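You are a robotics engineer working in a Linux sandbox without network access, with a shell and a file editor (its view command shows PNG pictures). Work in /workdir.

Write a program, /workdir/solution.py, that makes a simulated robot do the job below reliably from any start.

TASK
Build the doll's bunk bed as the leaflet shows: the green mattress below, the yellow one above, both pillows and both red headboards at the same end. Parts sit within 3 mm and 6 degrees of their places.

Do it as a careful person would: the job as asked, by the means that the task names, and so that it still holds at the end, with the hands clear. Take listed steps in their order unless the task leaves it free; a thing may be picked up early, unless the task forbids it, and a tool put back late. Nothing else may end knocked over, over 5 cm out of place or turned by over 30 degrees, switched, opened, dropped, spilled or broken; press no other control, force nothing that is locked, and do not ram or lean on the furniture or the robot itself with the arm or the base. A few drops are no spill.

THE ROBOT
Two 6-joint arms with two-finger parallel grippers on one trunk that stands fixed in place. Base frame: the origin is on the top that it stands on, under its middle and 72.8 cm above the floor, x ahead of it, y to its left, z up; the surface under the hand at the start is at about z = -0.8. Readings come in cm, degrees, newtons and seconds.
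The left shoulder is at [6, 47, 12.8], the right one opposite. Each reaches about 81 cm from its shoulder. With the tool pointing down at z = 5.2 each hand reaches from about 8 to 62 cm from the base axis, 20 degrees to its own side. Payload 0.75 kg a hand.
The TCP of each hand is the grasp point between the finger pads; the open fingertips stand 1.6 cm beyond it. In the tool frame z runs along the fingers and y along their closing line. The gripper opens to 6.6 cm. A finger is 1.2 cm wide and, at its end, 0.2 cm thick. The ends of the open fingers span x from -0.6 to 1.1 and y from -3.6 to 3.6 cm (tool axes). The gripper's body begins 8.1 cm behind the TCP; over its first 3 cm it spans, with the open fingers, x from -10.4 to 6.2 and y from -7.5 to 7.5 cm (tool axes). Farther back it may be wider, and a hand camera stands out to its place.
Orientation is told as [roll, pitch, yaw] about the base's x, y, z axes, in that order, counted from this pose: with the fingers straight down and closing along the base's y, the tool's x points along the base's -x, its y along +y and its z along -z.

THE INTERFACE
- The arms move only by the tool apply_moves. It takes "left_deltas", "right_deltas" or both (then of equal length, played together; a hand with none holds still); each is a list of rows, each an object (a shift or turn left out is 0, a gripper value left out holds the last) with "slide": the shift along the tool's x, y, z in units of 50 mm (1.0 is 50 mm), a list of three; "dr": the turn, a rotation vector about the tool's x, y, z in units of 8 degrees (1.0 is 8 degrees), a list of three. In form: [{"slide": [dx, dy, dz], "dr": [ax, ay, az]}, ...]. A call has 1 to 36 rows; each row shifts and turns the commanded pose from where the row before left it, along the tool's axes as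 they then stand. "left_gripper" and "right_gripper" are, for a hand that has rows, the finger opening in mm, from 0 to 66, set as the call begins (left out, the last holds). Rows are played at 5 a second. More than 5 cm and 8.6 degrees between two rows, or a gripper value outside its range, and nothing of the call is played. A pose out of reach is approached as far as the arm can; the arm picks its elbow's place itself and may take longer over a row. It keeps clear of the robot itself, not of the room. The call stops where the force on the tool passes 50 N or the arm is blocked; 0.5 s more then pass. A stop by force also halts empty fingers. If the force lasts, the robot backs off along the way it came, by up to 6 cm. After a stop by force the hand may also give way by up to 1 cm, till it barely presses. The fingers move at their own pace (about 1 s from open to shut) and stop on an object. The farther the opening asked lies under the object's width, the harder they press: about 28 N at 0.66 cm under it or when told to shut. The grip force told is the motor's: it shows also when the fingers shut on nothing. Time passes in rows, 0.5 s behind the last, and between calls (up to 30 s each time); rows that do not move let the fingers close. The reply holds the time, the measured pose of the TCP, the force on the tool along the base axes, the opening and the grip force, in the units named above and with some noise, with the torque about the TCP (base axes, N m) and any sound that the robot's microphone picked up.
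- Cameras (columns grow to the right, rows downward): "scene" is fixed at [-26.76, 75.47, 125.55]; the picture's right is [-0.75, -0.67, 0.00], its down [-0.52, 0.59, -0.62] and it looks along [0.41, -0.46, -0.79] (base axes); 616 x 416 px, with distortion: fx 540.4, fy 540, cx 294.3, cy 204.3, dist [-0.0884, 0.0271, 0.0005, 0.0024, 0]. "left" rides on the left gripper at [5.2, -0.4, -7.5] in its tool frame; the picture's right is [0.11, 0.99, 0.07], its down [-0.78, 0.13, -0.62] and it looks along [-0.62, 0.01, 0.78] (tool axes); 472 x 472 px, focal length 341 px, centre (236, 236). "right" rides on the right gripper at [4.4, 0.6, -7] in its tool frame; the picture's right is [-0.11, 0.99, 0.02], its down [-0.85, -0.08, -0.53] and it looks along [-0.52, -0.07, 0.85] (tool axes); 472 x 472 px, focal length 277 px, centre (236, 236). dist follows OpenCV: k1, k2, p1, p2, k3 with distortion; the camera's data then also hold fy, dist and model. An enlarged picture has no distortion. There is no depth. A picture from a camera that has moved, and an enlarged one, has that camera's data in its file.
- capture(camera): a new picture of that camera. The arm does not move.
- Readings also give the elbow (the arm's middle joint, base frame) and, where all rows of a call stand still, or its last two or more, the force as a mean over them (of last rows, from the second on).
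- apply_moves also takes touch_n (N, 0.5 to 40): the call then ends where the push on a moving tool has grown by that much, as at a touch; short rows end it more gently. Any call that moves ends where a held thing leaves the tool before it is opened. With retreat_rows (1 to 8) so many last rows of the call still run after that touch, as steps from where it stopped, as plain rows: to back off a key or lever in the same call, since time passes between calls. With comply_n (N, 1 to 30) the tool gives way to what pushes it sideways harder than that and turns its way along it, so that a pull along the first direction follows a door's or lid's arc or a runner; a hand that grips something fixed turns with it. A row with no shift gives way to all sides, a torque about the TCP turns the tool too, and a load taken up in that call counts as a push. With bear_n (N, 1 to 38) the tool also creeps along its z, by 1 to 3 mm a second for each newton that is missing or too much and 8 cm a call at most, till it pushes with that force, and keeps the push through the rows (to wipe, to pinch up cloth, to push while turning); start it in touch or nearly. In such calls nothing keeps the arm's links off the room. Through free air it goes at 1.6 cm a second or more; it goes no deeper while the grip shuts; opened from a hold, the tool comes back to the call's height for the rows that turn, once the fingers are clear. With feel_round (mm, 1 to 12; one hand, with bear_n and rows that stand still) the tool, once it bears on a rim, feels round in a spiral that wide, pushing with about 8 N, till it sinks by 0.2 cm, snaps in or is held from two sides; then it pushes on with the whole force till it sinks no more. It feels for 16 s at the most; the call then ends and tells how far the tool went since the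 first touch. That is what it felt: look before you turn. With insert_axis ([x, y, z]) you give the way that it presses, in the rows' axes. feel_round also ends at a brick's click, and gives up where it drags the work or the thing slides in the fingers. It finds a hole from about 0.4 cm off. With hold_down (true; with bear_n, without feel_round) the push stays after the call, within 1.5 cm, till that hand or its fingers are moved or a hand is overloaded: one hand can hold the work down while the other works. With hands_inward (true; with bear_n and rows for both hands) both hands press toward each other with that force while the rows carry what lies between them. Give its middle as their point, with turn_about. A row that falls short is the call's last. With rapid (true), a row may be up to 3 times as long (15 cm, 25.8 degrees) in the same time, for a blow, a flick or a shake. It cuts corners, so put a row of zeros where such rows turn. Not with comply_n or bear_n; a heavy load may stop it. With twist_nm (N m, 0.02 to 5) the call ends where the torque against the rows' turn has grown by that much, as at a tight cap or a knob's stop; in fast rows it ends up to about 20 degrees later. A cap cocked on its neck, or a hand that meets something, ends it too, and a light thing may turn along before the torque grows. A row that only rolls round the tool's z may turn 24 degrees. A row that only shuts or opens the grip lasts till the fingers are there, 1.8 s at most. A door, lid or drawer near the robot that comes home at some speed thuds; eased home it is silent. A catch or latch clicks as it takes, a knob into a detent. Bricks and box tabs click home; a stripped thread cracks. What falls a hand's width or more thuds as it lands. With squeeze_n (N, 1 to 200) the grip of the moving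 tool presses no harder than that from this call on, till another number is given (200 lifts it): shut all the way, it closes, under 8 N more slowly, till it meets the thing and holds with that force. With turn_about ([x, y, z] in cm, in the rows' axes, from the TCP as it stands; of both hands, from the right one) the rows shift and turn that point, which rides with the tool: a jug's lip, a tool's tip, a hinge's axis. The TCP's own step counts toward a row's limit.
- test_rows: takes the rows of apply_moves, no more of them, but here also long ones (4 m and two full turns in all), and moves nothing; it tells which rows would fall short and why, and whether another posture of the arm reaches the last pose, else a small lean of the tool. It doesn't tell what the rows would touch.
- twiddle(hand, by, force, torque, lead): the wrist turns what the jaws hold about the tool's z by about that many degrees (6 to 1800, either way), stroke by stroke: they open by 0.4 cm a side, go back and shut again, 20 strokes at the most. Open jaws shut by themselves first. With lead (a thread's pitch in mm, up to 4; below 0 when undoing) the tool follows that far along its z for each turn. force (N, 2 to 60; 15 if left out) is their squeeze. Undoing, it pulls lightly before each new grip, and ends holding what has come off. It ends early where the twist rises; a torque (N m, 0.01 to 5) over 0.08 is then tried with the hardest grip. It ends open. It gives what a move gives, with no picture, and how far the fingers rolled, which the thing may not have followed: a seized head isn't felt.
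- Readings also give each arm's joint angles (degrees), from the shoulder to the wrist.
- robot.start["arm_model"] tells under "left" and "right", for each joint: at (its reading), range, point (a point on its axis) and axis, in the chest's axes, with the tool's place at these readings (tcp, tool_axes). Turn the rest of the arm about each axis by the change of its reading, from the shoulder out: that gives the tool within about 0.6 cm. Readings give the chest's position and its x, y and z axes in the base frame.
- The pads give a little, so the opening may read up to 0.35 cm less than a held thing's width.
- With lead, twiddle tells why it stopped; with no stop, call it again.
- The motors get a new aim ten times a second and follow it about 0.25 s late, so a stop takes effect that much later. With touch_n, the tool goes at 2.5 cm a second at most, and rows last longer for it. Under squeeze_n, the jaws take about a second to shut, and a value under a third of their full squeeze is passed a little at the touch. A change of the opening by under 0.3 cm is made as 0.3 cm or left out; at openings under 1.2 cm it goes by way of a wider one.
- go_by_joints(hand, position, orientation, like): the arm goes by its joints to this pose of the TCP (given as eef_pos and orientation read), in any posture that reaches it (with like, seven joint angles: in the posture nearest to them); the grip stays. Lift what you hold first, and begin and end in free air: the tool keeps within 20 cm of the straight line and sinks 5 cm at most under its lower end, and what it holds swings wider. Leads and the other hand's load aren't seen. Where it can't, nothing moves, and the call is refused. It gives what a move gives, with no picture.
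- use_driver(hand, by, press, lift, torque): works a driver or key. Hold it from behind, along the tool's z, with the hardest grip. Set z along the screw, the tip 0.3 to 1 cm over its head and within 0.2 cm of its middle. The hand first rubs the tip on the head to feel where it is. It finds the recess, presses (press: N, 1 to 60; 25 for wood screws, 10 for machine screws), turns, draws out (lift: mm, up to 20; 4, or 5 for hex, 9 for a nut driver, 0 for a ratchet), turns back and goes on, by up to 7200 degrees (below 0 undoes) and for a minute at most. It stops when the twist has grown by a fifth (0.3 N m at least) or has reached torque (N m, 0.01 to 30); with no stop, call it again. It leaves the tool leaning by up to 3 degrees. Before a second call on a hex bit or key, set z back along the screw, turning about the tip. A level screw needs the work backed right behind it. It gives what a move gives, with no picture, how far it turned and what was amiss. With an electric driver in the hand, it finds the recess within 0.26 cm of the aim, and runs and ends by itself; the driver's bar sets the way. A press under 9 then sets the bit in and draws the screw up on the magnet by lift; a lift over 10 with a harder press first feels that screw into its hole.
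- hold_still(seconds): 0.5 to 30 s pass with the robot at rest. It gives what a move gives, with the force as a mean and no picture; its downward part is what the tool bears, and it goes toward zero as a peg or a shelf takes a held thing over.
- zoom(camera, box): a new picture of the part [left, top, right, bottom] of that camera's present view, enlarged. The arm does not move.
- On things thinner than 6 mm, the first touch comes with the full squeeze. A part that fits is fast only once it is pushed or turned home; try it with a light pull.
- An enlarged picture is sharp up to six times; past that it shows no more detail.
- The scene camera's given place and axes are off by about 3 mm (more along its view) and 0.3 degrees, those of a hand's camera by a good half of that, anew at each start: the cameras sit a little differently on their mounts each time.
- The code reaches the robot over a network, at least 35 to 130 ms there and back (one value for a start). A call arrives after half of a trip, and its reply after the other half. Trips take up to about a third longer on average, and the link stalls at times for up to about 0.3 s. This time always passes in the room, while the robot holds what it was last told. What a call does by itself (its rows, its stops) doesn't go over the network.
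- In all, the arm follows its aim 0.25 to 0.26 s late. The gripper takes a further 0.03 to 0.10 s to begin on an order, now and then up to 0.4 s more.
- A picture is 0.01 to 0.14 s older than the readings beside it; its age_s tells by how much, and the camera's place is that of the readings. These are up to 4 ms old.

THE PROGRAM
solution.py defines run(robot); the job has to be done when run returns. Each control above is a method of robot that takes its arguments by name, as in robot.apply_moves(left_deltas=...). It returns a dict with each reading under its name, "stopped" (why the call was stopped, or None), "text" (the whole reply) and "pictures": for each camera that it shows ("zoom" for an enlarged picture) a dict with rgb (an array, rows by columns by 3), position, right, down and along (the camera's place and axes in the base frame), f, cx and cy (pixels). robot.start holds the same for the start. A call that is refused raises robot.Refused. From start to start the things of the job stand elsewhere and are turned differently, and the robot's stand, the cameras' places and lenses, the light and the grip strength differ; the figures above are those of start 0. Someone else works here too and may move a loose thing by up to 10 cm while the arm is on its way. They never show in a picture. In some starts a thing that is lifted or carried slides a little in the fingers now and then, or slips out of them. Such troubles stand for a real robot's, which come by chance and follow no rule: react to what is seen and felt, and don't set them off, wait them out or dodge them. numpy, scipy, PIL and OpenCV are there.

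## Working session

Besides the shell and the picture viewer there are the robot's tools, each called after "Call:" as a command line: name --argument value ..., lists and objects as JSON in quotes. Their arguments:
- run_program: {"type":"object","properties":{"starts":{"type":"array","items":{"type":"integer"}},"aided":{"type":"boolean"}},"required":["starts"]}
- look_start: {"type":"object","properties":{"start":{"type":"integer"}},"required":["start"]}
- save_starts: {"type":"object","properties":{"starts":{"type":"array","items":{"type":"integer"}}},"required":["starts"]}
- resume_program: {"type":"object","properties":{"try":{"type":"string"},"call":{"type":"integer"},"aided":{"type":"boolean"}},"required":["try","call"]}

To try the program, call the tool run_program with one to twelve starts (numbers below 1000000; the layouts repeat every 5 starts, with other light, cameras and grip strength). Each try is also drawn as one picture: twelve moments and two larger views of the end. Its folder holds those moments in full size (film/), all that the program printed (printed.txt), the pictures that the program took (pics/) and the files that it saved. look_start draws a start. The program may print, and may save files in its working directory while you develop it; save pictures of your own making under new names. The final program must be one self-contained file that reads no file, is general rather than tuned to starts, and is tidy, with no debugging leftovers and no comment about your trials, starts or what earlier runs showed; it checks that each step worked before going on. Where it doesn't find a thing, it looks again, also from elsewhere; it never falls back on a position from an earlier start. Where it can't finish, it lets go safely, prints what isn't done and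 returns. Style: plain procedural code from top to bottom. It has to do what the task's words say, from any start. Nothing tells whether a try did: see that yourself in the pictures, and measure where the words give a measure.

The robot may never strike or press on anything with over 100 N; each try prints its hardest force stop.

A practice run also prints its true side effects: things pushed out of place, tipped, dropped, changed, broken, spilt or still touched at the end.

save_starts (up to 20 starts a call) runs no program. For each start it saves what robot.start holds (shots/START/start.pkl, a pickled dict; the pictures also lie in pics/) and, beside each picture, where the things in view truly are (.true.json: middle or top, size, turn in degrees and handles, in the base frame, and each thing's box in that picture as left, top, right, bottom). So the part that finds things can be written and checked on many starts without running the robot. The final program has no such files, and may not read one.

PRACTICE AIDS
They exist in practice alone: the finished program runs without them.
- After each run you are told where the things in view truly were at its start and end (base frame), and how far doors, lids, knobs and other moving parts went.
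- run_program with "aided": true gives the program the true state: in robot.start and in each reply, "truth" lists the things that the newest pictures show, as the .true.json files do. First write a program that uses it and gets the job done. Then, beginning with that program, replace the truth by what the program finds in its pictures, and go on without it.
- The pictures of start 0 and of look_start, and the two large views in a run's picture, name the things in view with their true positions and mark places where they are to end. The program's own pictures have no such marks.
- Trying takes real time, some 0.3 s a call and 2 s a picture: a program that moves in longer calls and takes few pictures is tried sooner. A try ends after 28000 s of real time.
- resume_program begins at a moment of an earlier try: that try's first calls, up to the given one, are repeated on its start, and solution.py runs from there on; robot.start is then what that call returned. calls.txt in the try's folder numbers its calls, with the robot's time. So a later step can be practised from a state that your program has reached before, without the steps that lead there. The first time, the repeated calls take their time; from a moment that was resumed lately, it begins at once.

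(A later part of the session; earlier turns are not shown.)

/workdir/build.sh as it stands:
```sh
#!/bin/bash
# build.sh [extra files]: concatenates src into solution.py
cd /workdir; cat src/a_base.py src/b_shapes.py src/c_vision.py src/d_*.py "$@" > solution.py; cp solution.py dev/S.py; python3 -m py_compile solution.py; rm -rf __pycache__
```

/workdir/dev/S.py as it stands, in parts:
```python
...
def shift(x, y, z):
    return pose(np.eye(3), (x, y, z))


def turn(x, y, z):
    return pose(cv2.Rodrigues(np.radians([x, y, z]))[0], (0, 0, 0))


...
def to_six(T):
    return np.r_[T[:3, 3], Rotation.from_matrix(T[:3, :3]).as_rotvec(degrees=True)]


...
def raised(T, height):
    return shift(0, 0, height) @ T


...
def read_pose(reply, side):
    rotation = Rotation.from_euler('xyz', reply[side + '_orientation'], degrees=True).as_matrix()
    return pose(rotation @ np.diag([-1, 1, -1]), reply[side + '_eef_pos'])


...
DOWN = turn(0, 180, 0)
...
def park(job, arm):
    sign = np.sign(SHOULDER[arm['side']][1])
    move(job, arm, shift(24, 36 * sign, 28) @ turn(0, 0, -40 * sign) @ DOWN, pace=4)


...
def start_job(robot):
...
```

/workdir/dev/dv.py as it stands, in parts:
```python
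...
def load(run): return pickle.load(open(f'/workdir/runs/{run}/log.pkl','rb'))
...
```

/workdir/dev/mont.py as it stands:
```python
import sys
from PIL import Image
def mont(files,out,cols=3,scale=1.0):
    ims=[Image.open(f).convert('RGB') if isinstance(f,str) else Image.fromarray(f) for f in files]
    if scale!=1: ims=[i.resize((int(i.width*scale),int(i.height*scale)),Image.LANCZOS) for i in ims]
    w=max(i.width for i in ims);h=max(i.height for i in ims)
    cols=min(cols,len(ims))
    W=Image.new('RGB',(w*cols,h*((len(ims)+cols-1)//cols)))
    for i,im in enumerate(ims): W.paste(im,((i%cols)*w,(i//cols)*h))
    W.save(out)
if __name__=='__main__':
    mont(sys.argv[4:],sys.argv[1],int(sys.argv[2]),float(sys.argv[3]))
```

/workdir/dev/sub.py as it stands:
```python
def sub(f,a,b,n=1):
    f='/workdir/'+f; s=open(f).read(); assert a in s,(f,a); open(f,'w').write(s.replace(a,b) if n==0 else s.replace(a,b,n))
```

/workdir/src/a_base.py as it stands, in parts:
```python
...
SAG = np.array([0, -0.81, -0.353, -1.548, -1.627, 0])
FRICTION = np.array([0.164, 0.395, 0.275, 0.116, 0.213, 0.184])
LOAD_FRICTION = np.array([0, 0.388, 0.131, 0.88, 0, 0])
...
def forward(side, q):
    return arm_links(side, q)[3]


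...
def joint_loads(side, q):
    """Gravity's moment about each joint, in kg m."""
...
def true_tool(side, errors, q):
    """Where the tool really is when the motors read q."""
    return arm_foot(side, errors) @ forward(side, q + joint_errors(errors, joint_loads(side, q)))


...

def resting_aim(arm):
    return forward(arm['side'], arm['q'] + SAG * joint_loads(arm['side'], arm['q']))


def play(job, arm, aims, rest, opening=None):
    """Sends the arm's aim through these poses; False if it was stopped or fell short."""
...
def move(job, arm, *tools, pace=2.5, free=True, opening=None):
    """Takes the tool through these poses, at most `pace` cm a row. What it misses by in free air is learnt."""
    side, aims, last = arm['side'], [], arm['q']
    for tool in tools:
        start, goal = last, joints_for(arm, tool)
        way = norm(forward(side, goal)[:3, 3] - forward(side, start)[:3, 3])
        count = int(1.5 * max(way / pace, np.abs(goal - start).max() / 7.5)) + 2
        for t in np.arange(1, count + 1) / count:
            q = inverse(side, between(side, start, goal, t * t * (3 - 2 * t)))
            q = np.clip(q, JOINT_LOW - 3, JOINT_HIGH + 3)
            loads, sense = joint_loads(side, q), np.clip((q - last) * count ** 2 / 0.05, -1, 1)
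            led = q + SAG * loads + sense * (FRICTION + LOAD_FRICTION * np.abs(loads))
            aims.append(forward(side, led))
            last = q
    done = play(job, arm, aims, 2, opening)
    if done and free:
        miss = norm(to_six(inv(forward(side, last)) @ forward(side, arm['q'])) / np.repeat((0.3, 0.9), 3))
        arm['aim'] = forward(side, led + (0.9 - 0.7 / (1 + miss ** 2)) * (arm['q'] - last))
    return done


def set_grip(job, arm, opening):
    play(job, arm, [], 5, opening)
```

```bash
cd /workdir && cat src/d_2_calib.py src/d_3_find.py src/d_4_work.py
```

```text
# ---------------------------------------------------------------- learning the arms' errors

LANDMARKS = np.array([(x, y, 0) for x, y in CORNERS] + [(0, 0, -0.8), (8.2, 0, 1.4)])


def solve_errors(job, sightings):
    """Both arms' errors, the parts' size and the lower frame's place, from all views of that frame."""
    def misses(x):
        marks = carry(shift(*x[:3]) @ turn(0, 0, x[3]), LANDMARKS * x[4])
        errors, rows = dict(zip(job['arms'], x[5:].reshape(2, -1) * ERROR_SPREAD)), []
        for side, q, seen in sightings:
            camera = true_tool(side, errors[side], q) @ job['arms'][side]['mount'] @ from_six(errors[side][14:])
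            expected = carry(inv(camera), marks)
            rows.append((expected / expected[:, 2:] - seen / seen[:, 2:])[:, :2].ravel() / 0.0006)
        return np.array(rows)

    def residuals(x, trust):
        return np.r_[(misses(x) * trust).ravel(), x[5:], x[2] - 3.3, (x[4] - 0.97) / 0.04]

    bed, trust = job['bed'], 1.0
    x = np.r_[bed[:3, 3], heading(bed[:, 0]), job['size'],
              np.ravel([arm['errors'] / ERROR_SPREAD for arm in job['arms'].values()])]
    for allowed in (100, 30, 8, 3, 2, 2):
        now = residuals(x, trust)
        slopes = np.array([residuals(x + step, trust) - now for step in 1e-5 * np.eye(len(x))]) / 1e-5
        change = np.linalg.lstsq(slopes.T, -now, rcond=None)[0]
        x = x + change
        spread = np.sqrt((misses(x) ** 2).mean(1))
        if spread.max() < 2 and np.abs(change).max() < 0.05:
            break
        trust = 1 / (1 + (spread[:, None] / allowed) ** 2)
    job['bed'], job['size'] = shift(*x[:3]) @ turn(0, 0, x[3]), x[4]
    for arm, errors in zip(job['arms'].values(), x[5:].reshape(2, -1) * ERROR_SPREAD):
        arm['errors'] = errors
    return spread


def sight_lower_frame(job, arm, shape, picture, middle, radius, yaws):
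    """The lower frame's pose in one picture, or None."""
    stances = [shift(0, 0, middle[2]) @ turn(0, 0, yaw) for yaw in yaws]
    fits = [fit(shape, T, [picture], (2, 2, 3, 6, 6, 6), 0.9) for _, T in candidates(shape, stances, picture, middle, radius)[:4]]
    T, score = max(fits, key=lambda pair: pair[1], default=(None, 0))
    if score > 0.4:
        T, score = fit(shape, T, [picture], (2, 2, 3, 6, 6, 6), 0.3)
    return T if score > 0.65 else None


def calibration_views(job, arm, count):
    """Tool poses that show the lower frame, in postures as unlike each other as can be."""
    views = [viewpoint(arm, job['bed'][:3, 3], *view) for view in
             product((27, 33), range(-180, 180, 30), (8, 20, 35), range(0, 360, 45))]
    views = [view for view in views if free_aloft(arm, view) and joint_room(arm, view) > 8
             and view[1, 3] * np.sign(SHOULDER[arm['side']][1]) > -6]
    joints = np.array([joints_for(arm, view) for view in views]).reshape(-1, 6)
    spots = joints / (15, 15, 25, 40, 30, 60)
    chosen = [int(norm(spots - spots.mean(0), axis=1).argmin())] if views else []
    while 0 < len(chosen) < min(count, len(views)):
        chosen.append(int(norm(spots[:, None] - spots[chosen], axis=2).min(1).argmax()))
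    return [joints[i] for i in sorted(chosen, key=lambda i: joints[i, 5])]


def calibrate(job):
    """Shows the lower frame to each hand in many postures. False if it can't be seen well enough."""
    size, sightings = job['size'], []
    shape = make_shapes(size)['lower frame']
    for arm in job['arms'].values():
        park(job, arm)
    for arm in job['arms'].values():
        sign = np.sign(SHOULDER[arm['side']][1])
        for middle in [job['bed'][:3, 3]] + [np.array([x, y, 3]) for y in (0, 10, -10) for x in (25, 19, 33)]:
            view = viewpoint(arm, middle, 34, -15 * sign, 15, 90 * sign)
            if free_aloft(arm, view) and move(job, arm, view, pace=4):
                bed = sight_lower_frame(job, arm, shape, snap(job, arm), middle, 9, range(0, 360, 6))
                if bed is not None:
                    break
        else:
            return False
        if not sightings:
            job['bed'] = bed
        postures = [joints_for(arm, watch_pose(job, arm))] + calibration_views(job, arm, 8)
        while True:
            if bed is not None:
                seen = carry(inv(tool_pose(arm) @ camera_mount(arm)) @ bed, LANDMARKS * size)
                sightings.append((arm['side'], arm['q'], seen))
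                misses = solve_errors(job, sightings)
            if not postures:
                break
            move(job, arm, true_tool(arm['side'], arm['errors'], postures.pop()), pace=4)
            picture = snap(job, arm, carry(job['bed'], 1.25 * shape['spots']))
            bed = sight_lower_frame(job, arm, shape, picture, job['bed'][:3, 3], 3,
                                    heading(job['bed'][:, 0]) + np.arange(-6, 7, 3))
        if sum(miss < 4 for miss, sighting in zip(misses, sightings) if sighting[0] == arm['side']) < 5:
            return False
    job['shapes'], job['board'] = make_shapes(job['size']), job['bed'][2, 3] - 3.2 * job['size']
    job['things'] = [{'kind': 'lower frame', 'pose': job['bed'], 'seated': True}]
    return True


def start_job(robot):
    job = {'robot': robot, 'arms': {}, 'size': 0.97, 'bed': shift(25, 0, 3.3)}
    for side in SHOULDER:
        shot = robot.start['pictures'][side]
        job['arms'][side] = {'side': side, 'errors': np.zeros(len(ERROR_SPREAD)), 'f': shot['f'],
                             'pixels': len(shot['rgb']), 'mount': inv(read_pose(robot.start, side)) @ camera_pose(shot)}
    take_readings(job, robot.start)
    for arm in job['arms'].values():
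        arm['aim'] = resting_aim(arm)
    return job


# ---------------------------------------------------------------- finding the parts


def stances(job, kind, fallen):
    """The poses over the origin in which a part may be met."""
    shape, poses = job['shapes'][kind], []
    for about_x, about_y, height in KINDS[kind]['stands'] + KINDS[kind]['lies'] * fallen:
        stance = shift(0, 0, job['board'] + height * job['size']) @ turn(about_x, about_y, 0)
        stance = shift(*-carry(stance, shape['middle'])[:2], 0) @ stance
        reach = norm(carry(stance, shape['spots'])[:, :2], axis=1).max()
        period = 360 if len(KINDS[kind]['same']) == 1 else 180
        poses += [turn(0, 0, yaw) @ stance for yaw in (spaced(0, period, 45 / reach) if reach > 1 else [0])]
    return poses


def covers_for(job, thing):
    """What may hide a thing: the other things near it, and its holder if it stands on the board."""
    covers = [(job['shapes'][other['kind']], other['pose']) for other in job['things']
              if other is not thing and norm((other['pose'] - thing['pose'])[:2, 3]) < 20]
    depth = KINDS[thing['kind']]['holder'] * job['size']
    if depth and abs(thing['pose'][2, 2]) > 0.9:
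        covers.append(({'boxes': np.array([(-99, 99, -99, 99, -1, depth, 0)]), 'rods': ()}, shift(0, 0, job['board'])))
    return covers


def unexplained(job, thing, picture):
    """Whether most of a supposed thing is in view, and not just a piece of a known one."""
    spots, eye = spots_of(job, thing), picture['camera'][:3, 3]
    known = [(job['shapes'][other['kind']], other['pose']) for other in job['things']
             if job['shapes'][thing['kind']]['colours'][0] in job['shapes'][other['kind']]['colours']
             or not other['seated']]
    return visible(picture, spots + 12 * unit(spots - eye), known).mean() > 0.65


def best_fit(shape, guesses, pictures, *settings):
    return max((fit(shape, guess, pictures, *settings) for guess in guesses), key=lambda pair: pair[1])


def spot(job, arm, kind, picture, middle, radius, wanted, fallen=False):
    """Adds up to so many things of a kind that the picture shows near a place and a closer look confirms."""
    shape, rough = job['shapes'][kind], []
    for _, guess in candidates(shape, stances(job, kind, fallen), picture, middle, radius,
                               lambda T: unexplained(job, {'kind': kind, 'pose': T}, picture)):
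        covers = covers_for(job, {'kind': kind, 'pose': guess})
        rough.append(fit(shape, guess, [picture], (1, 1, 0.1, 1, 1, 10), 0.6, covers)[::-1])
    for score, guess in best_apart(rough, wanted + 2, 1.0):
        thing = {'kind': kind, 'pose': guess, 'seated': False}
        if wanted and score > 0.45 and unexplained(job, thing, picture):
            guesses = [shift(*step) @ guess for step in [(0, 0, 0), *0.3 * RING[::4]]]
            thing['pose'], score = best_fit(shape, guesses, [snap(job, arm, spots_of(job, thing))],
                                            (1, 1, 0.2, 3, 3, 10), 0.4, covers_for(job, thing))
            if score > 0.7:
                job['things'].append(thing)
                wanted -= 1


def missing(job, kind):
    return sum(step[0] == kind for step in STEPS) - sum(thing['kind'] == kind for thing in job['things'])


def survey(job, places, fallen=False):
    """Looks at these places, given from the bed, till no part is missing."""
    for x, y, yaw in places:
        if all(missing(job, kind) <= 0 for kind in KINDS):
            return
        middle = np.array([job['bed'][0, 3] + x, job['bed'][1, 3] + y, job['board'] + 2])
        arm = job['arms']['left' if y > 0 else 'right']
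        views = [viewpoint(arm, middle, distance, yaw, lean, side) for distance in (36, 32)
                 for lean, side in ((12, 180), (12, np.sign(y) * 90), (22, np.sign(y) * 120), (12, 0))]
        views = [view for view in views if free_aloft(arm, view)]
        if views and stand_by(job, other_arm(job, arm)) and travel(job, arm, views[0]):
            picture = snap(job, arm)
            for kind in KINDS:
                if missing(job, kind) > 0:
                    spot(job, arm, kind, picture, middle, 15, missing(job, kind), fallen)


def stand_by(job, arm):
    goal = watch_pose(job, arm)
    return norm((tool_pose(arm) - goal)[:3, 3]) < 2 or travel(job, arm, goal)


# ---------------------------------------------------------------- picking up

APPROACH = 3.5


def frame_of(job, kind):
    return next(thing for thing in job['things'] if thing['kind'] == kind)


def seat_of(job, step):
    return frame_of(job, step[1])['pose'] @ shift(*np.multiply(step[2], job['size']))


def width_of(job, thing):
    return KINDS[thing['kind']]['width'] * job['size']


def soft(thing):
    return KINDS[thing['kind']] is MATTRESS


def awkwardness(job, arm, tool, opening, points):
    """How near a tool pose is to the arm's limits and to other things; infinite if it won't do."""
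    joints = min(joint_room(arm, tool), joint_room(arm, raised(tool, APPROACH)))
    if joints < 1:
        return np.inf
    boxes = hand_boxes(opening)
    tips, rest = boxes[boxes[:, 5] > -2], boxes[boxes[:, 5] <= -2]
    at_tips = min(gap(points, tips, tool), room_left(carry(tool, box_corners(tips)), job['board'] - 0.3))
    at_rest = min(gap(points, rest, tool), room_left(carry(tool, box_corners(rest)), job['board']))
    if at_tips < -0.3 or at_rest < 0:
        return np.inf
    return max(0, 1 - joints / 12) + 2 * max(0, 0.5 - at_tips) + max(0, 1.5 - at_rest)


def plan_grip(job, thing, seat):
    """The easiest way to hold a thing both where it is and in its seat:
    (cost, arm, its turn as it lies, tool pose in the part, its turn in the seat)."""
    kind, points, plans = KINDS[thing['kind']], obstacles(job, thing), []
    turns, width = [turn(0, 0, yaw) for yaw in kind['same']], width_of(job, thing)
    for arm, (point, yaw), lean in product(job['arms'].values(), kind['grips'], range(-65, 66, 5)):
        grip = (shift(*np.multiply(point, job['size'])) @ turn(0, 0, yaw) @ DOWN @ turn(0, lean, 0)
                @ shift(-PAD, 0, kind['bite'] - TIP))
        cost = abs(lean + 5) / 25 + max(0, lean - 5, -25 - lean) / 10
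        ends = []
        for T, opening in ((thing['pose'], min(width + 1.6, 6.6)), (seat, width + 0.5)):
            costs = [awkwardness(job, arm, T @ same @ grip, opening, points) for same in turns]
            ends.append([(c, same, joints_for(arm, T @ same @ grip)) for c, same in zip(costs, turns) if c < np.inf])
            if not ends[0]:
                break
        else:
            plans += [(cost + a[0] + b[0] + (abs(a[2][5] - b[2][5]) + abs(a[2][3]) + abs(b[2][3]) + abs(b[2][5]) / 4) / 200,
                       arm, a[1], grip, b[1]) for a, b in product(*ends)]
    return min(plans, key=lambda plan: plan[0], default=None)


def look_closely(job, arm, thing, reach):
    """Updates a loose thing's pose from the hand's camera; False if it isn't there."""
    T, score = fit(job['shapes'][thing['kind']], thing['pose'], [snap(job, arm, spots_of(job, thing))],
                   (reach, reach, 0.15, 1.5, 1.5, 5), reach, covers_for(job, thing))
    if score > 0.6:
        thing['pose'] = T
    return score > 0.6


def holds(job, arm, thing):
    return arm['squeeze'] > 0.8 and -0.6 < arm['opening'] - width_of(job, thing) < 0.3


def open_wide(job, arm):
    """Opens the fingers as far as there is room, so that they hide little from the camera."""
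    for opening in (6.6, 5.5, 4.5, 3.5):
        if opening > arm['opening'] + 0.4 and gap(obstacles(job), hand_boxes(opening), tool_pose(arm)) > 0.5:
            set_grip(job, arm, opening)


def let_go(job, arm, opening):
    set_grip(job, arm, opening)
    if arm['opening'] < min(opening, 6.6) - 0.2:
        set_grip(job, arm, arm['opening'] - 0.05)
    move(job, arm, within_reach(arm, tool_pose(arm) @ shift(0, 0, -APPROACH)), pace=1.2, free=False)
    open_wide(job, arm)


def pick_up(job, arm, thing, grip):
    """True once the thing hangs in the fingers. A thing that is no longer there is forgotten."""
    if not travel(job, arm, thing['pose'] @ grip @ shift(0, 0, -APPROACH)):
        return False
    open_wide(job, arm)
    if not look_closely(job, arm, thing, 0.6):
        job['things'] = [other for other in job['things'] if other is not thing]
        return False
    move(job, arm, thing['pose'] @ grip @ shift(0, 0, -2.5), opening=width_of(job, thing) + 1.6)
    for _ in range(3):
        move(job, arm, thing['pose'] @ grip, pace=0.8)
        if norm((tool_pose(arm) - thing['pose'] @ grip)[:3, 3]) < 0.17:
            break
    set_grip(job, arm, width_of(job, thing) - 0.25 if soft(thing) else 0)
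    if not holds(job, arm, thing):
        let_go(job, arm, max(arm['opening'], width_of(job, thing)) + 1.6)
        return False
    thing['grip'] = inv(thing['pose']) @ tool_pose(arm)
    up = thing['pose'][:3, 2] if thing['pose'][2, 2] > 0.99 else np.array([0, 0, 1])
    move(job, arm, shift(*APPROACH * up) @ tool_pose(arm), pace=0.8)
    return holds(job, arm, thing)


# ---------------------------------------------------------------- seating


def top_frame(job):
    """The highest frame of the bed so far, and its shape with the posts that stand."""
    built = [thing for thing in job['things'] if thing['seated']]
    frame = max((thing for thing in built if 'frame' in thing['kind']), key=lambda thing: thing['pose'][2, 3])
    rods = [rod + (inv(frame['pose']) @ post['pose'])[[0, 1, 3, 2, 2], [3, 3, 0, 3, 3]]
            for post in built if post['kind'] == 'post' for rod in job['shapes']['post']['rods']]
    return frame, dict(job['shapes'][frame['kind']], rods=np.reshape(rods, (-1, 5)))


def follow_bed(job, arm, closer=()):
    """Looks at the whole bed and takes over a small shift of it; False if it isn't there."""
    frame, shape = top_frame(job)
    whole = snap(job, arm, np.vstack([spots_of(job, thing) for thing in job['things'] if thing['seated']]))
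    T, score = fit(shape, frame['pose'], [whole, *closer], (0.3, 0.3, 0.01, 0.02, 0.02, 1), 0.5, covers_for(job, frame))
    if score > 0.55:
        change = T @ inv(frame['pose'])
        for thing in job['things']:
            if thing['seated']:
                thing['pose'] = change @ thing['pose']
    return score > 0.55


def two_views(job, arm, thing, step):
    """Pictures of a part and its seat from both hands, made to agree by the frame that both show."""
    (frame, shape), own, seat = top_frame(job), job['shapes'][thing['kind']], seat_of(job, step)
    around = np.vstack([spots_of(job, other) for other in job['things'] if other['seated']])
    around = around[box_distances(own['bounds'], carry(inv(seat), around)).min(1) < 4]
    near, far = (snap(job, each, np.vstack([spots_of(job, thing), carry(seat, own['spots']), around]))
                 for each in (arm, other_arm(job, arm)))
    follow_bed(job, other_arm(job, arm), [far])
    T, score = fit(shape, frame['pose'], [near], (0.1, 0.1, 0.05, 0.1, 0.1, 0.3), 0.3, covers_for(job, frame), seat)
    if score > 0.4:
        change = frame['pose'] @ inv(T)
        near['camera'] = change @ near['camera']
        near['covers'] = [(fingers, change @ tool) for fingers, tool in near['covers']]
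    return [near, far]


def measure_grip(job, arm, thing, step):
    """Sees how the part sits in the fingers; False if it isn't in them."""
    if not holds(job, arm, thing):
        return False
    thing['pose'] = tool_pose(arm) @ inv(thing['grip'])
    pictures, tool = two_views(job, arm, thing, step), tool_pose(arm)
    shape, covers = job['shapes'][thing['kind']], covers_for(job, thing)
    T, score = fit(shape, thing['pose'], pictures, (0.3, 0.15, 0.3, 1.5, 4, 1.5), 0.35, covers, tool)
    if score < 0.6:
        slides = [tool @ shift(x, 0, z) @ turn(0, swing, 0) @ inv(thing['grip'])
                  for x, z, swing in product((-0.6, 0, 0.6), (-0.5, 0, 0.6), (-16, -8, 0, 8, 16))]
        T, score = best_fit(shape, [T] + slides, pictures, (0.5, 0.15, 0.5, 1.5, 8, 1.5), 0.5, covers, tool)
    if score > 0.5:
        thing['pose'], thing['grip'] = T, inv(T) @ tool
        if soft(thing):
            thing['grip'][2, 3] = max(thing['grip'][2, 3], TIP + 1.3)
    return score > 0.5


def off_seat(job, thing, seat):
    """How far a part is from its seat: its middle sideways, and its highest spot upwards."""
    shape, T = job['shapes'][thing['kind']], inv(seat) @ thing['pose']
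    return (norm((carry(T, shape['middle']) - shape['middle'])[:2]),
            (carry(T, shape['spots']) - shape['spots'])[:, 2].max())


def seat_part(job, arm, thing, step, same):
    """Carries the held part to its seat, lowers it in and lets go; True if it then sits there."""
    def over_seat(height):
        return raised(seat_of(job, step) @ same, height) @ thing['grip']

    entry = KINDS[thing['kind']]['entry'] * job['size']
    follow_bed(job, other_arm(job, arm))
    travel(job, arm, over_seat(entry + 1.5), thing)
    for _ in range(6):
        measure_grip(job, arm, thing, step)
        move(job, arm, over_seat(entry + 0.7), pace=0.6)
        measure_grip(job, arm, thing, step)
        move(job, arm, over_seat(entry + 0.25), over_seat(-0.2), pace=0.35, free=False)
        if not measure_grip(job, arm, thing, step):
            break
        if off_seat(job, thing, seat_of(job, step) @ same)[1] < (0.7 if soft(thing) else 0.2):
            break
        move(job, arm, over_seat(entry + 1.2), pace=0.6)
    let_go(job, arm, width_of(job, thing) + 0.7)
    guesses = [thing['pose'], seat_of(job, step) @ same]
    T, score = best_fit(job['shapes'][thing['kind']], guesses, two_views(job, arm, thing, step),
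                        (0.3, 0.3, 0.3, 2, 2, 2), 0.5, covers_for(job, thing))
    if score < 0.5:
        return False
    thing['pose'] = T
    aside, above = off_seat(job, thing, seat_of(job, step) @ same)
    return aside < 0.25 and above < 0.2


def do_step(job, step):
    places = [(-4, -22, 0), (10, -22, 0), (-4, 22, 0), (10, 22, 0)]
    places += [(x, y * sign, -35 * sign) for sign in (1, -1) for x in (10, -4) for y in (30, 12)]
    for attempt in range(2):
        survey(job, places)
        loose = [thing for thing in job['things'] if thing['kind'] == step[0] and not thing['seated']]
        plans = [(plan_grip(job, thing, seat_of(job, step)), thing) for thing in loose]
        plans = [(plan, thing) for plan, thing in plans if plan]
        if not plans:
            continue
        (_, arm, lying, grip, same), thing = min(plans, key=lambda pair: pair[0][0] - 9 * ('grip' in pair[1]))
        thing['pose'] = thing['pose'] @ lying
        stand_by(job, other_arm(job, arm))
        if pick_up(job, arm, thing, grip) and seat_part(job, arm, thing, step, same):
            thing['seated'], thing['pose'] = step, seat_of(job, step)
            return True
    return False


def run(robot):
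    job = start_job(robot)
    if not calibrate(job):
        print('Not done: the lower frame was not found.')
        return
    for step in STEPS:
        if not any(thing['seated'] == step for thing in job['things']) and not do_step(job, step):
            print('Not done:', step[0])
            break
    for arm in job['arms'].values():
        stand_by(job, arm)
```

```bash
cd /workdir && cat dev/debug.py dev/res.sh dev/lg.sh dev/dv.py dev/sub.py; ls runs
```

```text
# ---- debug hooks (dev only)
import pickle, time
np.set_printoptions(suppress=True, linewidth=200, precision=2)
_DBG = dict(n=0, log=open('log.txt', 'w'), moves=[], truth={}, t0=time.time(), job=None, pics=[])
def dbg(*a):
    a = ['[' + ' '.join('%g' % (round(float(v), 2) + 0) for v in x) + ']' if isinstance(x, np.ndarray) and x.ndim == 1 else x for x in a]
    print(f"[{time.time()-_DBG['t0']:.0f}/{time.process_time():.0f}]", *a, file=_DBG['log'], flush=True)
def _wrap(name):
    def deco(f):
        orig = globals()[name]
        globals()[name] = lambda *a, **k: f(orig, *a, **k)
    return deco
@_wrap('make_picture')
def _(orig, shot, camera, covers=()):
    p = orig(shot, camera, covers); _DBG['n'] += 1; p['id'] = _DBG['n']
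    _DBG['pics'].append(dict(id=p['id'], png=cv2.imencode('.png', shot['rgb'])[1], f=shot['f'], cx=shot['cx'], cy=shot['cy'], camera=camera.copy(), covers=list(covers), fits=[]))
    return p
@_wrap('fit')
def _(orig, shape, guess, pictures, spread, reach=0.5, covers=(), about=None):
    T, s = orig(shape, guess, pictures, spread, reach, covers, about)
    for p in pictures:
        _DBG['pics'][p['id'] - 1]['fits'].append(dict(shape=shape, guess=guess, T=T, score=s, camera=p['camera'].copy(), spread=spread, reach=reach, covers=list(covers), about=about, ids=[q['id'] for q in pictures]))
    return T, s
@_wrap('take_readings')
def _(orig, job, reply):
    _DBG['job'] = job; _DBG['reply'] = reply
    if reply.get('stopped') or 'out of reach' in reply.get('text', '') or 'sound' in reply.get('text', ''): dbg('!!', reply.get('stopped'), [l for l in reply['text'].split('\n') if not l.startswith(('left_', 'right_', 'chest', 'truth'))])
    return orig(job, reply)
@_wrap('move')
def _(orig, job, arm, *tools, **k):
    q0 = arm['q']; r = orig(job, arm, *tools, **k); T = tool_pose(arm); tool = tools[-1]
    _DBG['moves'].append(dict(side=arm['side'], q0=q0, goals=[joints_for(arm, t) for t in tools], q=arm['q'], tool=tool, T=T, k=k))
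    dbg('    move', arm['side'][0], *[t[:3, 3].round(1) for t in tools], 'miss', T[:3, 3] - tool[:3, 3], to_six(T @ inv(tool))[3:].round(1), 'F', _DBG['reply'][arm['side'] + '_wrist_force'], 't', _DBG['reply']['t'])
    return r
@_wrap('solve_errors')
def _(orig, job, s):
    r = orig(job, s); dbg('cal', r.round(1), round(job['size'], 4), to_six(job['bed'])); return r
def _dump():
    job = {k: v for k, v in _DBG['job'].items() if k != 'robot'}
    pickle.dump(dict(pics=_DBG['pics'], moves=_DBG['moves'], job=job, truth=_DBG['job']['robot'].start.get('truth'), extra=_DBG.get('extra')), open('log.pkl', 'wb'))
def _last(n): return ' '.join(f"#{p['id']}:" + ','.join('%.2f' % f['score'] for f in p['fits'][-5:]) for p in _DBG['pics'][n:])
@_wrap('spot')
def _(orig, job, arm, kind, *a, **k):
    n = _DBG['n']; m = len(job['things']); r = orig(job, arm, kind, *a, **k)
    if _DBG['n'] > n: dbg('spot', kind, _last(n), '->', *[to_six(t['pose']).round(1) for t in job['things'][m:]])
    return r
@_wrap('plan_grip')
def _(orig, job, thing, *a, **k):
    r = orig(job, thing, *a, **k)
    dbg('plan', thing['kind'], r and (round(float(r[0]), 2), r[1]['side'], 'lean', round(float(np.degrees(np.arcsin(r[3][2, 0]))))), r and joints_for(r[1], thing['pose'] @ r[2] @ r[3]).round()); return r
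@_wrap('look_closely')
def _(orig, job, arm, thing, *a, **k):
    n = _DBG['n']; T = thing['pose']; r = orig(job, arm, thing, *a, **k); dbg('  look', r, _last(n), to_six(inv(T) @ thing['pose'])); return r
@_wrap('follow_bed')
def _(orig, job, *a):
    thing = top_frame(job)[0]; n = _DBG['n']; T = thing['pose']; r = orig(job, *a); d = to_six(inv(T) @ thing['pose'])
    if not r or norm(d[:3]) > 0.05 or abs(d[5]) > .3: dbg('  bed', r, _last(n), d)
    return r
def _off(job, thing, step):
    return min((to_six(inv(seat_of(job, step)) @ thing['pose'] @ turn(0, 0, a)) for a in KINDS[thing['kind']]['same']), key=lambda s: abs(s[5]))
@_wrap('measure_grip')
def _(orig, job, arm, thing, step):
    n = _DBG['n']; G = thing['grip']; r = orig(job, arm, thing, step); seat = seat_of(job, step); ps = _DBG['pics'][n:]
    dbg('  meas', r, arm['opening'], *[f"#{p['id']}:{p['fits'][0]['score']:.2f}" for p in ps], *[f"n{len(p['fits'])-1}:{max(f['score'] for f in p['fits'][1:]):.2f}" for p in ps[:1]], 'd', to_six(inv(thing['grip']) @ G).round(1), 'off', _off(job, thing, step), 'reg', *[(inv(seat) @ p['fits'][0]['T'] @ inv(p['fits'][0]['guess']) @ seat)[:3, 3] for p in ps[:1]]); return r
@_wrap('set_grip')
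def _(orig, job, arm, o, *a):
    r = orig(job, arm, o, *a); dbg('    grip', round(o, 2), arm['opening'], _DBG['reply'][arm['side'] + '_grasp_force']); return r
@_wrap('pick_up')
def _(orig, job, arm, thing, *a, **k):
    r = orig(job, arm, thing, *a, **k); dbg('PICK', thing['kind'], r, arm['opening']); return r
@_wrap('seat_part')
def _(orig, job, arm, thing, step, *a, **k):
    r = orig(job, arm, thing, step, *a, **k); dbg('SEAT', thing['kind'], r, _last(_DBG['n'] - 2), _off(job, thing, step)); return r
class _Count:
    def __init__(self, r): self._r = r; self.n = 0
    def __getattr__(self, k):
        v = getattr(self._r, k)
        if k in ('start', 'Refused'): return v
        def f(*a, **kw):
            self.n += 1; r = v(*a, **kw)
            if r.get('truth'): _DBG.setdefault('extra', []).append((self.n, _DBG['n'] + 1, k, r['truth']))
            return r
        return f
@_wrap('do_step')
def _(orig, job, step, *a, **k):
    n = job['robot'].n; dbg('STEP', step, 'call', n)
    pickle.dump((n, {k: v for k, v in job.items() if k != 'robot'}), open(f'state{n}.pkl', 'wb'))
    if globals().get('STOP_AT') is not None and STEPS.index(step) >= STOP_AT: return False
    return orig(job, step, *a, **k)
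@_wrap('start_job')
def _(orig, robot):
    if robot.start['t'] < 5: return orig(robot)
    import base64, zlib
    robot.n, job = pickle.loads(zlib.decompress(base64.b64decode(RESUME))); job['robot'] = robot; job['resumed'] = True
    job['shapes'] = make_shapes(job['size']); _DBG['job'] = job
    return job
@_wrap('calibrate')
def _(orig, job): return job.get('resumed') or orig(job)
@_wrap('run')
def _(orig, robot):
    try: return orig(_Count(robot))
    except Exception:
        import traceback; dbg(traceback.format_exc()); print('CRASH', traceback.format_exc()[-600:])
    finally: _dump()
#!/bin/bash
# res.sh RUN CALL [STOP_AT]: builds a debug program that resumes from that state
cd /workdir; python3 -c "
import base64,zlib
print('RESUME =',repr(base64.b64encode(zlib.compress(open('runs/$1/state$2.pkl','rb').read()))))
print('STOP_AT = ${3:-None}')" > /tmp/resume.py; ./build.sh dev/debug.py /tmp/resume.py
#!/bin/bash
# lg.sh RUN from-pattern : log without moves
sed -n "/${2:-STEP}/,\$p" /workdir/runs/$1/log.txt | grep -v "   move\|   grip\|plan" | cut -d' ' -f2- | cut -c1-${3:-170}
import sys,os,pickle,time
sys.path.insert(0,'/workdir/dev')
_src=''.join(open('/workdir/src/'+f).read() for f in sorted(os.listdir('/workdir/src')) if f.endswith('.py'))
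open('/tmp/S_clean.py','w').write(_src);exec(compile(_src,'/tmp/S_clean.py','exec'))
from mont import mont
np.set_printoptions(suppress=True,linewidth=200,precision=2)
def load(run): return pickle.load(open(f'/workdir/runs/{run}/log.pkl','rb'))
def getpic(L,i):
    e=L['pics'][i-1];p=make_picture(dict(rgb=cv2.imdecode(e['png'],1),f=e['f'],cx=e['cx'],cy=e['cy']),e['camera'],e['covers']);p['raw']=cv2.imdecode(e['png'],1);p['id']=i;return p
def dot(im,uv,c,r=12):
    for u,v in np.reshape(uv,(-1,2)): cv2.circle(im,(int(np.clip(u,-999,999)*16),int(np.clip(v,-999,999)*16)),r,c,-1,cv2.LINE_AA,4)
def drawbox(im,p,boxes,T,c=(0,255,0)):
    for b in boxes:
        P=carry(T,box_corners([b]))
        for i in range(8):
            for k in(1,2,4):
                if not i&k:
                    Q=np.linspace(P[i],P[i+k],20);Q=Q[carry(inv(p['camera']),Q)[:,2]>.5]
                    if len(Q)>1: cv2.polylines(im,[(project(p,Q)*16).astype(np.int32)],False,c,1,cv2.LINE_AA,4)
def draw(p,items,im=None,text=''):
    im=p['raw'].copy() if im is None else im
    for (sh,T,*cv),c in zip(items,[(0,255,0),(255,0,255),(0,255,255),(255,255,0)]*9): dot(im,seen_edges(sh,T,p,cv[0] if cv else [])[1],c,10)
    cv2.putText(im,f"{p['id']} {text}",(3,14),0,.5,(0,0,0),3);cv2.putText(im,f"{p['id']} {text}",(3,14),0,.5,(255,255,255));return im
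def show(run,ids,cols=3,scale=1,plain=False):
    L=load(run) if isinstance(run,str) else run;ims=[]
    for i in ids:
        p=getpic(L,i);last={}
        for f in L['pics'][i-1]['fits']:
            if id(f['shape']) not in last or f['score']>=last[id(f['shape'])]['score']: last[id(f['shape'])]=f
        im=p['raw'].copy()
        for f,c in zip(last.values(),[(0,255,0),(255,0,255),(0,255,255),(255,255,0)]*9):
            p['camera']=f['camera']
            if not plain: dot(im,seen_edges(f['shape'],f['T'],p,f['covers'])[1],c,10)
        ims.append(draw(p,[],im,' '.join(f"{f['score']:.2f}" for f in last.values())))
    mont(ims,'/workdir/pics/m.png',cols,scale)
if __name__=='__main__':
    show(sys.argv[1],[int(a) for a in sys.argv[4:]],int(sys.argv[2]),abs(float(sys.argv[3])),float(sys.argv[3])<0)
NAMES={'bed post':'post','upper bunk frame':'upper frame','bed slat':'slat','bunk ladder':'ladder','lower bunk frame':'lower frame'}
def truths(L,k):
    job=L['job'];t=[t for t in L['truth'] if t['name']=='lower bunk frame'][0]
    G=job['bed']@inv(shift(*t['centre'][:2],t['foot_top_z'][0]+3.2*job['size'])@turn(0,0,t['yaw']+180))
    return carry(G,[t_['centre'] for t_ in L['truth'] if NAMES.get(t_['name'],t_['name'])==k])
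def sub(f,a,b,n=1):
    f='/workdir/'+f; s=open(f).read(); assert a in s,(f,a); open(f,'w').write(s.replace(a,b) if n==0 else s.replace(a,b,n))
002_start1
003_start1
004_start2
004_start3
004_start5
005_start2
005_start8
006_start2
007_start2
008_start10
008_start12
008_start9
009_start1
009_start2
009_start4
011_start1
011_start2
012_start1
012_start2
013_start1
013_start2
014_start1
014_start2
015_start1
015_start2
016_start1
016_start2
017_start1
017_start2
018_start1
019_start1
020_start3
```

```bash
cd /workdir && cat > dev/an_fine.py <<'EOF'
from dv import *
L=pickle.load(open('/workdir/runs/020_start3/log.pkl','rb'))
print(len(L))
H=shift(22,-1,14)@DOWN@turn(0,-5,0)
P=lambda r: read_pose(r,'right')
res={}
for i,(tag,k,r) in enumerate(L):
    if tag in('plain','shoulder','shoulder1','bear'):
        a=P(L[i-1][2]);b=P(r);c=P(L[i+1][2])
        res.setdefault(tag,[]).append(np.r_[c[:3,3]-a[:3,3],to_six(c@inv(a))[3:], (c-b)[:3,3]])
    if tag=='hover' and L[i+1][0]=='rest':
        c=P(L[i+1][2]);b=P(r)
        HH=H if c[2,3]<17 else raised(H,6)
        res.setdefault('hover',[]).append(np.r_[c[:3,3]-HH[:3,3],to_six(c@inv(HH))[3:],(c-b)[:3,3]])
np.set_printoptions(precision=3)
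for t,v in res.items():
    v=np.array(v);print(t,len(v),'\n mean',v.mean(0),'\n sd  ',v.std(0))
print(np.array(res['bear']))
print([l for l in L if l[0]=='bear'][0][2]['text'])
EOF
cd dev && python3 an_fine.py
```

```text
246
hover 58 
 mean [ 0.026  0.001 -0.025 -0.003  0.01   0.01   0.    -0.    -0.   ] 
 sd   [0.075 0.06  0.122 0.148 0.106 0.165 0.    0.001 0.001]
plain 16 
 mean [ 0.002 -0.005 -0.7    0.05   0.     0.017  0.     0.    -0.001] 
 sd   [0.036 0.062 0.089 0.111 0.05  0.094 0.    0.    0.002]
shoulder 16 
 mean [ 0.007  0.009 -0.668 -0.741  0.294 -0.007  0.     0.    -0.001] 
 sd   [0.042 0.032 0.115 0.193 0.103 0.047 0.    0.    0.002]
shoulder1 16 
 mean [ 0.002  0.025 -0.578 -0.635  0.2    0.02   0.     0.     0.   ] 
 sd   [0.017 0.015 0.08  0.131 0.035 0.039 0.    0.    0.   ]
bear 10 
 mean [-0.007 -0.009 -0.366 -0.02  -0.     0.048 -0.002  0.002 -0.006] 
 sd   [0.019 0.03  0.063 0.098 0.045 0.062 0.004 0.006 0.012]
[[-0.03   0.    -0.33   0.    -0.     0.1    0.     0.     0.   ]
 [ 0.    -0.01  -0.41  -0.1   -0.    -0.009  0.     0.     0.   ]
 [ 0.01  -0.03  -0.38  -0.1   -0.     0.091 -0.01   0.     0.   ]
 [-0.03  -0.04  -0.43   0.    -0.    -0.     0.     0.02   0.   ]
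 [-0.01  -0.01  -0.39   0.    -0.     0.1    0.     0.     0.   ]
 [ 0.     0.02  -0.44  -0.     0.     0.1    0.     0.    -0.01 ]
 [ 0.02   0.04  -0.32   0.    -0.     0.     0.     0.     0.   ]
 [-0.02   0.02  -0.43  -0.199  0.099  0.082 -0.01   0.    -0.04 ]
 [-0.03  -0.07  -0.27  -0.     0.     0.1    0.     0.     0.   ]
 [ 0.02  -0.01  -0.26   0.199 -0.1   -0.083  0.     0.    -0.01 ]]
t: 336.9
left_eef_pos: [23.94, 35.83, 27.97]
left_orientation: [0.1, 0.1, -39.9]
left_wrist_force: [3.5, -2.8, 2.1]
left_mean force: [3.74, -3.13, 2.51]
left_ft_torque: [-0.1, -0.15, 0.02]
left_opening: 6.6
left_grasp_force: 0.1
left_joint angles: [32.0, -27.0, 0.0, 106.0, -0.1, 101.1, -8.0]
left_elbow: [-1.0, 51.4, 42.2]
right_eef_pos: [22.05, -0.91, 19.66]
right_orientation: [0.0, -5.0, 0.2]
right_wrist_force: [3.5, 12.2, 3.4]
right_mean force: [3.75, 12.33, 3.59]
right_ft_torque: [-0.17, 0.02, -0.02]
right_opening: 6.6
right_grasp_force: 0.1
right_joint angles: [72.7, 25.6, 0.0, 60.0, -4.7, 92.9, 72.2]
right_elbow: [11.41, -29.5, 37.31]
right joints allow a turn about the tool's z of: [100.0, -240.0]
chest position: [-0.01, 0.0, 12.79]
chest axes: [[1.0, 0.0, 0.0], [0.0, 1.0, 0.0], [0.0, 0.0, 1.0]]
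```

```bash
cd /workdir
python3 - <<'EOF'
import sys; sys.path.insert(0,'dev')
from sub import sub
sub('src/a_base.py','''def resting_aim(arm):
    return forward(arm['side'], arm['q'] + SAG * joint_loads(arm['side'], arm['q']))
''','''def lead(side, q, sense):
    """The joint aims that hold the arm at q while its joints turn in this sense."""
    loads = joint_loads(side, q)
    return q + SAG * loads + sense * (FRICTION + LOAD_FRICTION * np.abs(loads))


def resting_aim(arm):
    return forward(arm['side'], lead(arm['side'], arm['q'], 0))
''')
sub('src/a_base.py','''            loads, sense = joint_loads(side, q), np.clip((q - last) * count ** 2 / 0.05, -1, 1)
            led = q + SAG * loads + sense * (FRICTION + LOAD_FRICTION * np.abs(loads))
''','''            led = lead(side, q, np.clip((q - last) * count ** 2 / 0.05, -1, 1))
''')
sub('src/a_base.py','''def set_grip(''','''def nudge(job, arm, change, free=True):
    """Turns some joints a little. Friction keeps the others where they are, so this is finer than a move."""
    goal = arm['q'] + change
    led = lead(arm['side'], goal, np.sign(change))
    if play(job, arm, [forward(arm['side'], led)], 2) and free:
        arm['aim'] = forward(arm['side'], led + 0.25 * (arm['q'] - goal))


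def set_grip(''')
EOF
cat > dev/exp_fine.py <<'EOF'

import pickle
def steering(arm, carried, goal, joints):
    def miss(q):
        T = true_tool(arm['side'], arm['errors'], q) @ carried
        return np.r_[(T - goal)[:3, 3], 0.05 * to_six(T @ inv(goal))[5]]
    picks, now = np.eye(6)[joints], miss(arm['q'])
    slopes = np.array([miss(arm['q'] + 0.1 * pick) - now for pick in picks]) / 0.1
    turns = np.linalg.solve(slopes.T, -now)
    return turns @ picks, np.abs(turns * norm(slopes, axis=1)) @ picks, now
def run(robot):
    job = start_job(robot); log = []
    rng = np.random.default_rng(1)
    for arm in job['arms'].values(): park(job, arm)
    for side, arm in job['arms'].items():
        for i in range(16):
            G = shift(22 + rng.uniform(-3, 3), rng.uniform(-4, 4), 13) @ turn(0, 0, rng.uniform(-30, 30)) @ DOWN @ turn(0, -5, 0)
            move(job, arm, raised(G, 5), raised(G, 1.5)); move(job, arm, raised(G, 0.35), pace=0.6)
            joints = [0, 1, 4, 5] if i % 2 else [3, 1, 4, 5]; steps = []
            for k in range(15):
                change, ways, now = steering(arm, np.eye(4), G, joints)
                change[ways < 0.02] = 0
                down = change[1]; change[1] = 0
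                if not change.any(): break
                q = arm['q']; nudge(job, arm, change); steps.append((change, arm['q'] - q, now))
            before = steering(arm, np.eye(4), G, joints)[2]
            nudge(job, arm, np.eye(6)[1] * (down + 0.35))
            log.append((side, joints, steps, before, steering(arm, np.eye(4), G, joints)[2]))
        move(job, arm, raised(G, 8)); park(job, arm)
    pickle.dump(log, open('log.pkl', 'wb'))
EOF
./build.sh dev/exp_fine.py; tail -3 runs/019_start1/log.txt | cut -c1-100; grep STEP runs/016_start1/log.txt
```

```text
[528/49]   bed True #229:0.83 [-0.04 -0.03 0 0 -0.01 0.14]
[529/49] SEAT ladder True #228:0.83,0.82,0.82 #229:0.83 [-0.09 -0.03 -0.06 -0.54 -0.05 0.25]
[533/49]     move r [19.2 -4.9 28.2] [15.9 -22.5 28.2] miss [-0.04 0.15 -0.19] [0 0.3 -0.3] F [2.2, 
[110/20] STEP ('green mattress', 'lower frame', (0, 0, -0.8)) call 45
[192/42] STEP ('post', 'lower frame', (-8.2, -3.7, 3.6)) call 88
[231/45] STEP ('post', 'lower frame', (-8.2, 3.7, 3.6)) call 110
[266/48] STEP ('post', 'lower frame', (8.2, -3.7, 3.6)) call 132
[296/50] STEP ('post', 'lower frame', (8.2, 3.7, 3.6)) call 153
[328/52] STEP ('upper frame', 'lower frame', (0, 0, 9.2)) call 174
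```

Call:
run_program --starts '[3]'

```text
start 3: the program ran to its end; ended at 518 s after 350 calls; force stops 0; side effects: none; picture: runs/021_start3/film.png
truly, at the start (base frame, cm): bed post middle [40.6, 27.5, 5.7], turned 180.0 degrees; bed post middle [40.3, 23.8, 5.7], turned 103.0 degrees; bed post middle [40.1, 20.0, 5.7], turned -134.0 degrees; bed post middle [39.9, 16.2, 5.7], turned -3.0 degrees; upper bunk frame middle [33.2, 21.2, 3.0], turned 93.0 degrees; bed slat middle [18.7, -14.7, 1.8], turned 87.0 degrees; bed slat middle [18.4, -19.4, 1.8], turned -93.0 degrees; bed slat middle [16.8, -24.6, 1.8], turned -82.0 degrees; green mattress middle [20.4, 23.0, 2.0], turned -93.0 degrees; yellow mattress middle [21.0, -32.3, 2.0], turned -3.0 degrees; guard rail middle [31.7, -18.8, 3.0], turned 87.0 degrees; bunk ladder middle [31.9, -30.6, 7.8], turned -93.0 degrees; lower bunk frame middle [22.9, 0.7, 3.6], turned -93.0 degrees; blue work board middle [30.0, 0.3, 1.4], turned -93.0 degrees; leaflet middle [58.9, 37.1, 13.2], turned -93.0 degrees; toy crane jib middle [72.2, -4.5, 14.4], turned to 0.0 degrees (shut 0.0, open 90.0)
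truly, at the end (base frame, cm): bed post middle [40.6, 27.5, 5.7], turned 180.0 degrees; bed post middle [40.3, 23.8, 5.7], turned 103.0 degrees; bed post middle [40.1, 20.0, 5.7], turned -134.0 degrees; bed post middle [39.9, 16.2, 5.7], turned -3.0 degrees; upper bunk frame middle [33.2, 21.2, 3.0], turned 93.0 degrees; bed slat middle [18.7, -14.7, 1.8], turned 87.0 degrees; bed slat middle [18.4, -19.4, 1.8], turned -93.0 degrees; bed slat middle [16.8, -24.6, 1.8], turned -82.0 degrees; green mattress middle [20.4, 23.0, 2.0], turned -93.0 degrees; yellow mattress middle [21.0, -32.3, 2.0], turned -3.0 degrees; guard rail middle [31.7, -18.8, 3.0], turned 87.0 degrees; bunk ladder middle [31.9, -30.6, 7.8], turned -93.0 degrees; orange t-shirt middle [27.3, -58.8, 1.0], its own corners (two of the hem, then the upper outer ends) [[29.4, -69.9, 1.2], [21.9, -69.4, 0.7], [20.5, -61.4, 0.8], [33.4, -62.1, 1.0]], the middle of its top edge [27.1, -70.0, 0.8], 28% lying open; leaflet middle [58.9, 37.1, 13.2], turned -93.0 degrees; lower bunk frame middle [22.9, 0.7, 3.6], turned -93.0 degrees
truly, parts that move: toy crane jib turns from 0 (shut) to 90 (open) degrees: 0 at the start, 0 to 0 on the way, 0 at the end
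```

```bash
cd /workdir && cat > dev/an_fine.py <<'EOF'
import pickle,numpy as np
np.set_printoptions(suppress=True,linewidth=200,precision=3)
L=pickle.load(open('/workdir/runs/021_start3/log.pkl','rb'))
for js in([0,1,4,5],[3,1,4,5]):
    E=[l for l in L if l[1]==js]
    print(js,'steps',[len(l[2]) for l in E]);A=np.array([l[4] for l in E]);print(' after mean',A.mean(0),'sd',A.std(0))
    B=np.array([l[3] for l in E]);print(' before mean',B.mean(0),'sd',B.std(0))
C=np.array([s[0] for l in L for s in l[2]]);D=np.array([s[1] for l in L for s in l[2]])
for j in range(6):
    m=C[:,j]!=0;e=((D-C)*np.sign(C))[m,j]
    print(j,m.sum(),'over mean %.3f sd %.3f'%(e.mean(),e.std()) if m.any() else '','idle rms %.3f'%np.sqrt((D[~m,j]**2).mean()))
for l in L[:4]:
    for s in l[2]: print(s[0],s[1],s[2])
    print()
EOF
python3 dev/an_fine.py
```

```text
[0, 1, 4, 5] steps [3, 4, 1, 3, 12, 12, 15, 3, 5, 15, 1, 11, 15, 14, 4, 4]
 after mean [-0.021  0.015 -0.222 -0.003] sd [0.076 0.047 0.153 0.007]
 before mean [-0.002  0.016  0.431 -0.003] sd [0.026 0.051 0.228 0.007]
[3, 1, 4, 5] steps [15, 5, 11, 15, 0, 8, 15, 15, 7, 1, 3, 1, 3, 11, 15, 1]
 after mean [-0.016  0.012 -0.213 -0.   ] sd [0.047 0.069 0.137 0.008]
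 before mean [ 0.     0.01   0.323 -0.001] sd [0.019 0.066 0.184 0.007]
0 80 over mean -0.005 sd 0.074 idle rms 0.022
1 0  idle rms 0.034
2 0  idle rms 0.096
3 81 over mean -0.021 sd 0.120 idle rms 0.055
4 204 over mean -0.041 sd 0.200 idle rms 0.095
5 3 over mean 0.123 sd 0.120 idle rms 0.061
[ 0.     0.     0.     0.064 -0.093  0.   ] [-0.027 -0.025  0.095  0.238 -0.263  0.007] [-0.031  0.026  0.25   0.009]
[ 0.     0.     0.    -0.107  0.     0.   ] [ 0.006  0.002 -0.01  -0.146 -0.008  0.043] [ 0.039 -0.004  0.23   0.004]
[0.   0.   0.   0.   0.07 0.  ] [ 0.028 -0.006  0.009 -0.001 -0.005  0.028] [-0.001 -0.024  0.23   0.003]
[0.   0.   0.   0.   0.06 0.  ] [ 0.022  0.017 -0.026  0.004  0.015 -0.078] [ 0.019 -0.014  0.23   0.003]
[ 0.     0.     0.    -0.098  0.077  0.   ] [-0.007  0.025  0.023 -0.24   0.142  0.051] [ 0.039 -0.014  0.23   0.008]
[ 0.     0.     0.     0.157 -0.094  0.   ] [ 0.039  0.028 -0.104  0.173 -0.194  0.   ] [-0.061  0.016  0.19   0.008]
[ 0.     0.     0.    -0.11   0.232  0.   ] [-0.008  0.019 -0.042 -0.225  0.071  0.05 ] [ 0.059 -0.064  0.23   0.008]
[0.    0.    0.    0.134 0.216 0.   ] [-0.027 -0.031  0.062  0.116  0.267 -0.057] [-0.021 -0.084  0.23   0.008]
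[ 0.     0.     0.     0.083 -0.13   0.   ] [-0.018  0.048 -0.095  0.176 -0.218 -0.059] [-0.041  0.036  0.22   0.009]
[0.    0.    0.    0.    0.214 0.   ] [ 0.056 -0.006  0.038 -0.033  0.246  0.062] [ 0.039 -0.064  0.24   0.008]
[ 0.     0.     0.    -0.152 -0.087  0.   ] [ 0.01  -0.017  0.019 -0.145 -0.018  0.046] [0.039 0.046 0.22  0.009]
[ 0.     0.     0.     0.    -0.095  0.   ] [0. 0. 0. 0. 0. 0.] [-0.001  0.036  0.22   0.009]
[ 0.     0.     0.     0.    -0.095  0.   ] [0. 0. 0. 0. 0. 0.] [-0.001  0.036  0.22   0.009]
[ 0.     0.     0.     0.    -0.095  0.   ] [0. 0. 0. 0. 0. 0.] [-0.001  0.036  0.22   0.009]
[ 0.     0.     0.     0.    -0.095  0.   ] [-0.047 -0.031  0.019  0.033 -0.267 -0.055] [-0.001  0.036  0.22   0.009]

[0.   0.   0.   0.   0.15 0.  ] [-0.029 -0.022 -0.044  0.07   0.475 -0.028] [-0.002 -0.045  0.69  -0.005]
[ 0.     0.     0.     0.    -0.273  0.   ] [ 0.025 -0.015  0.043  0.234 -0.242  0.005] [-0.052  0.095  0.73  -0.004]
[-0.095  0.     0.     0.    -0.068  0.   ] [-0.11   0.021 -0.017  0.004  0.005 -0.11 ] [ 0.068  0.065  0.73  -0.004]

[ 0.     0.     0.     0.35  -0.092  0.   ] [-0.018  0.082  0.052  0.267 -0.306 -0.055] [-0.126 -0.004  0.38   0.006]
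[0.    0.    0.    0.129 0.157 0.   ] [-0.002 -0.021  0.042  0.097 -0.046 -0.014] [-0.026 -0.064  0.29   0.006]
[0.    0.    0.    0.    0.157 0.   ] [ 0.01   0.019  0.153 -0.044  0.047 -0.001] [ 0.004 -0.054  0.29   0.006]
[ 0.     0.     0.     0.    -0.064  0.   ] [ 0.004 -0.022  0.038  0.    -0.016  0.002] [-0.026  0.016  0.19   0.007]
[ 0.     0.     0.     0.    -0.092  0.   ] [ 0.01  -0.005  0.008 -0.026 -0.101  0.013] [-0.026  0.026  0.19   0.007]

[ 0.06   0.     0.     0.    -0.098  0.   ] [ 0.043 -0.029  0.072  0.024 -0.449 -0.065] [-0.055  0.022  0.27  -0.004]
[0.    0.    0.    0.    0.261 0.   ] [ 0.01   0.04  -0.114 -0.143  0.405  0.043] [ 0.015 -0.088  0.26  -0.   ]
[0.056 0.    0.    0.    0.    0.   ] [0.168 0.01  0.003 0.037 0.168 0.159] [-0.045 -0.008  0.28   0.001]
[-0.127  0.     0.     0.    -0.177  0.   ] [-0.113 -0.029  0.064 -0.039 -0.23  -0.009] [0.085 0.092 0.27  0.002]
```

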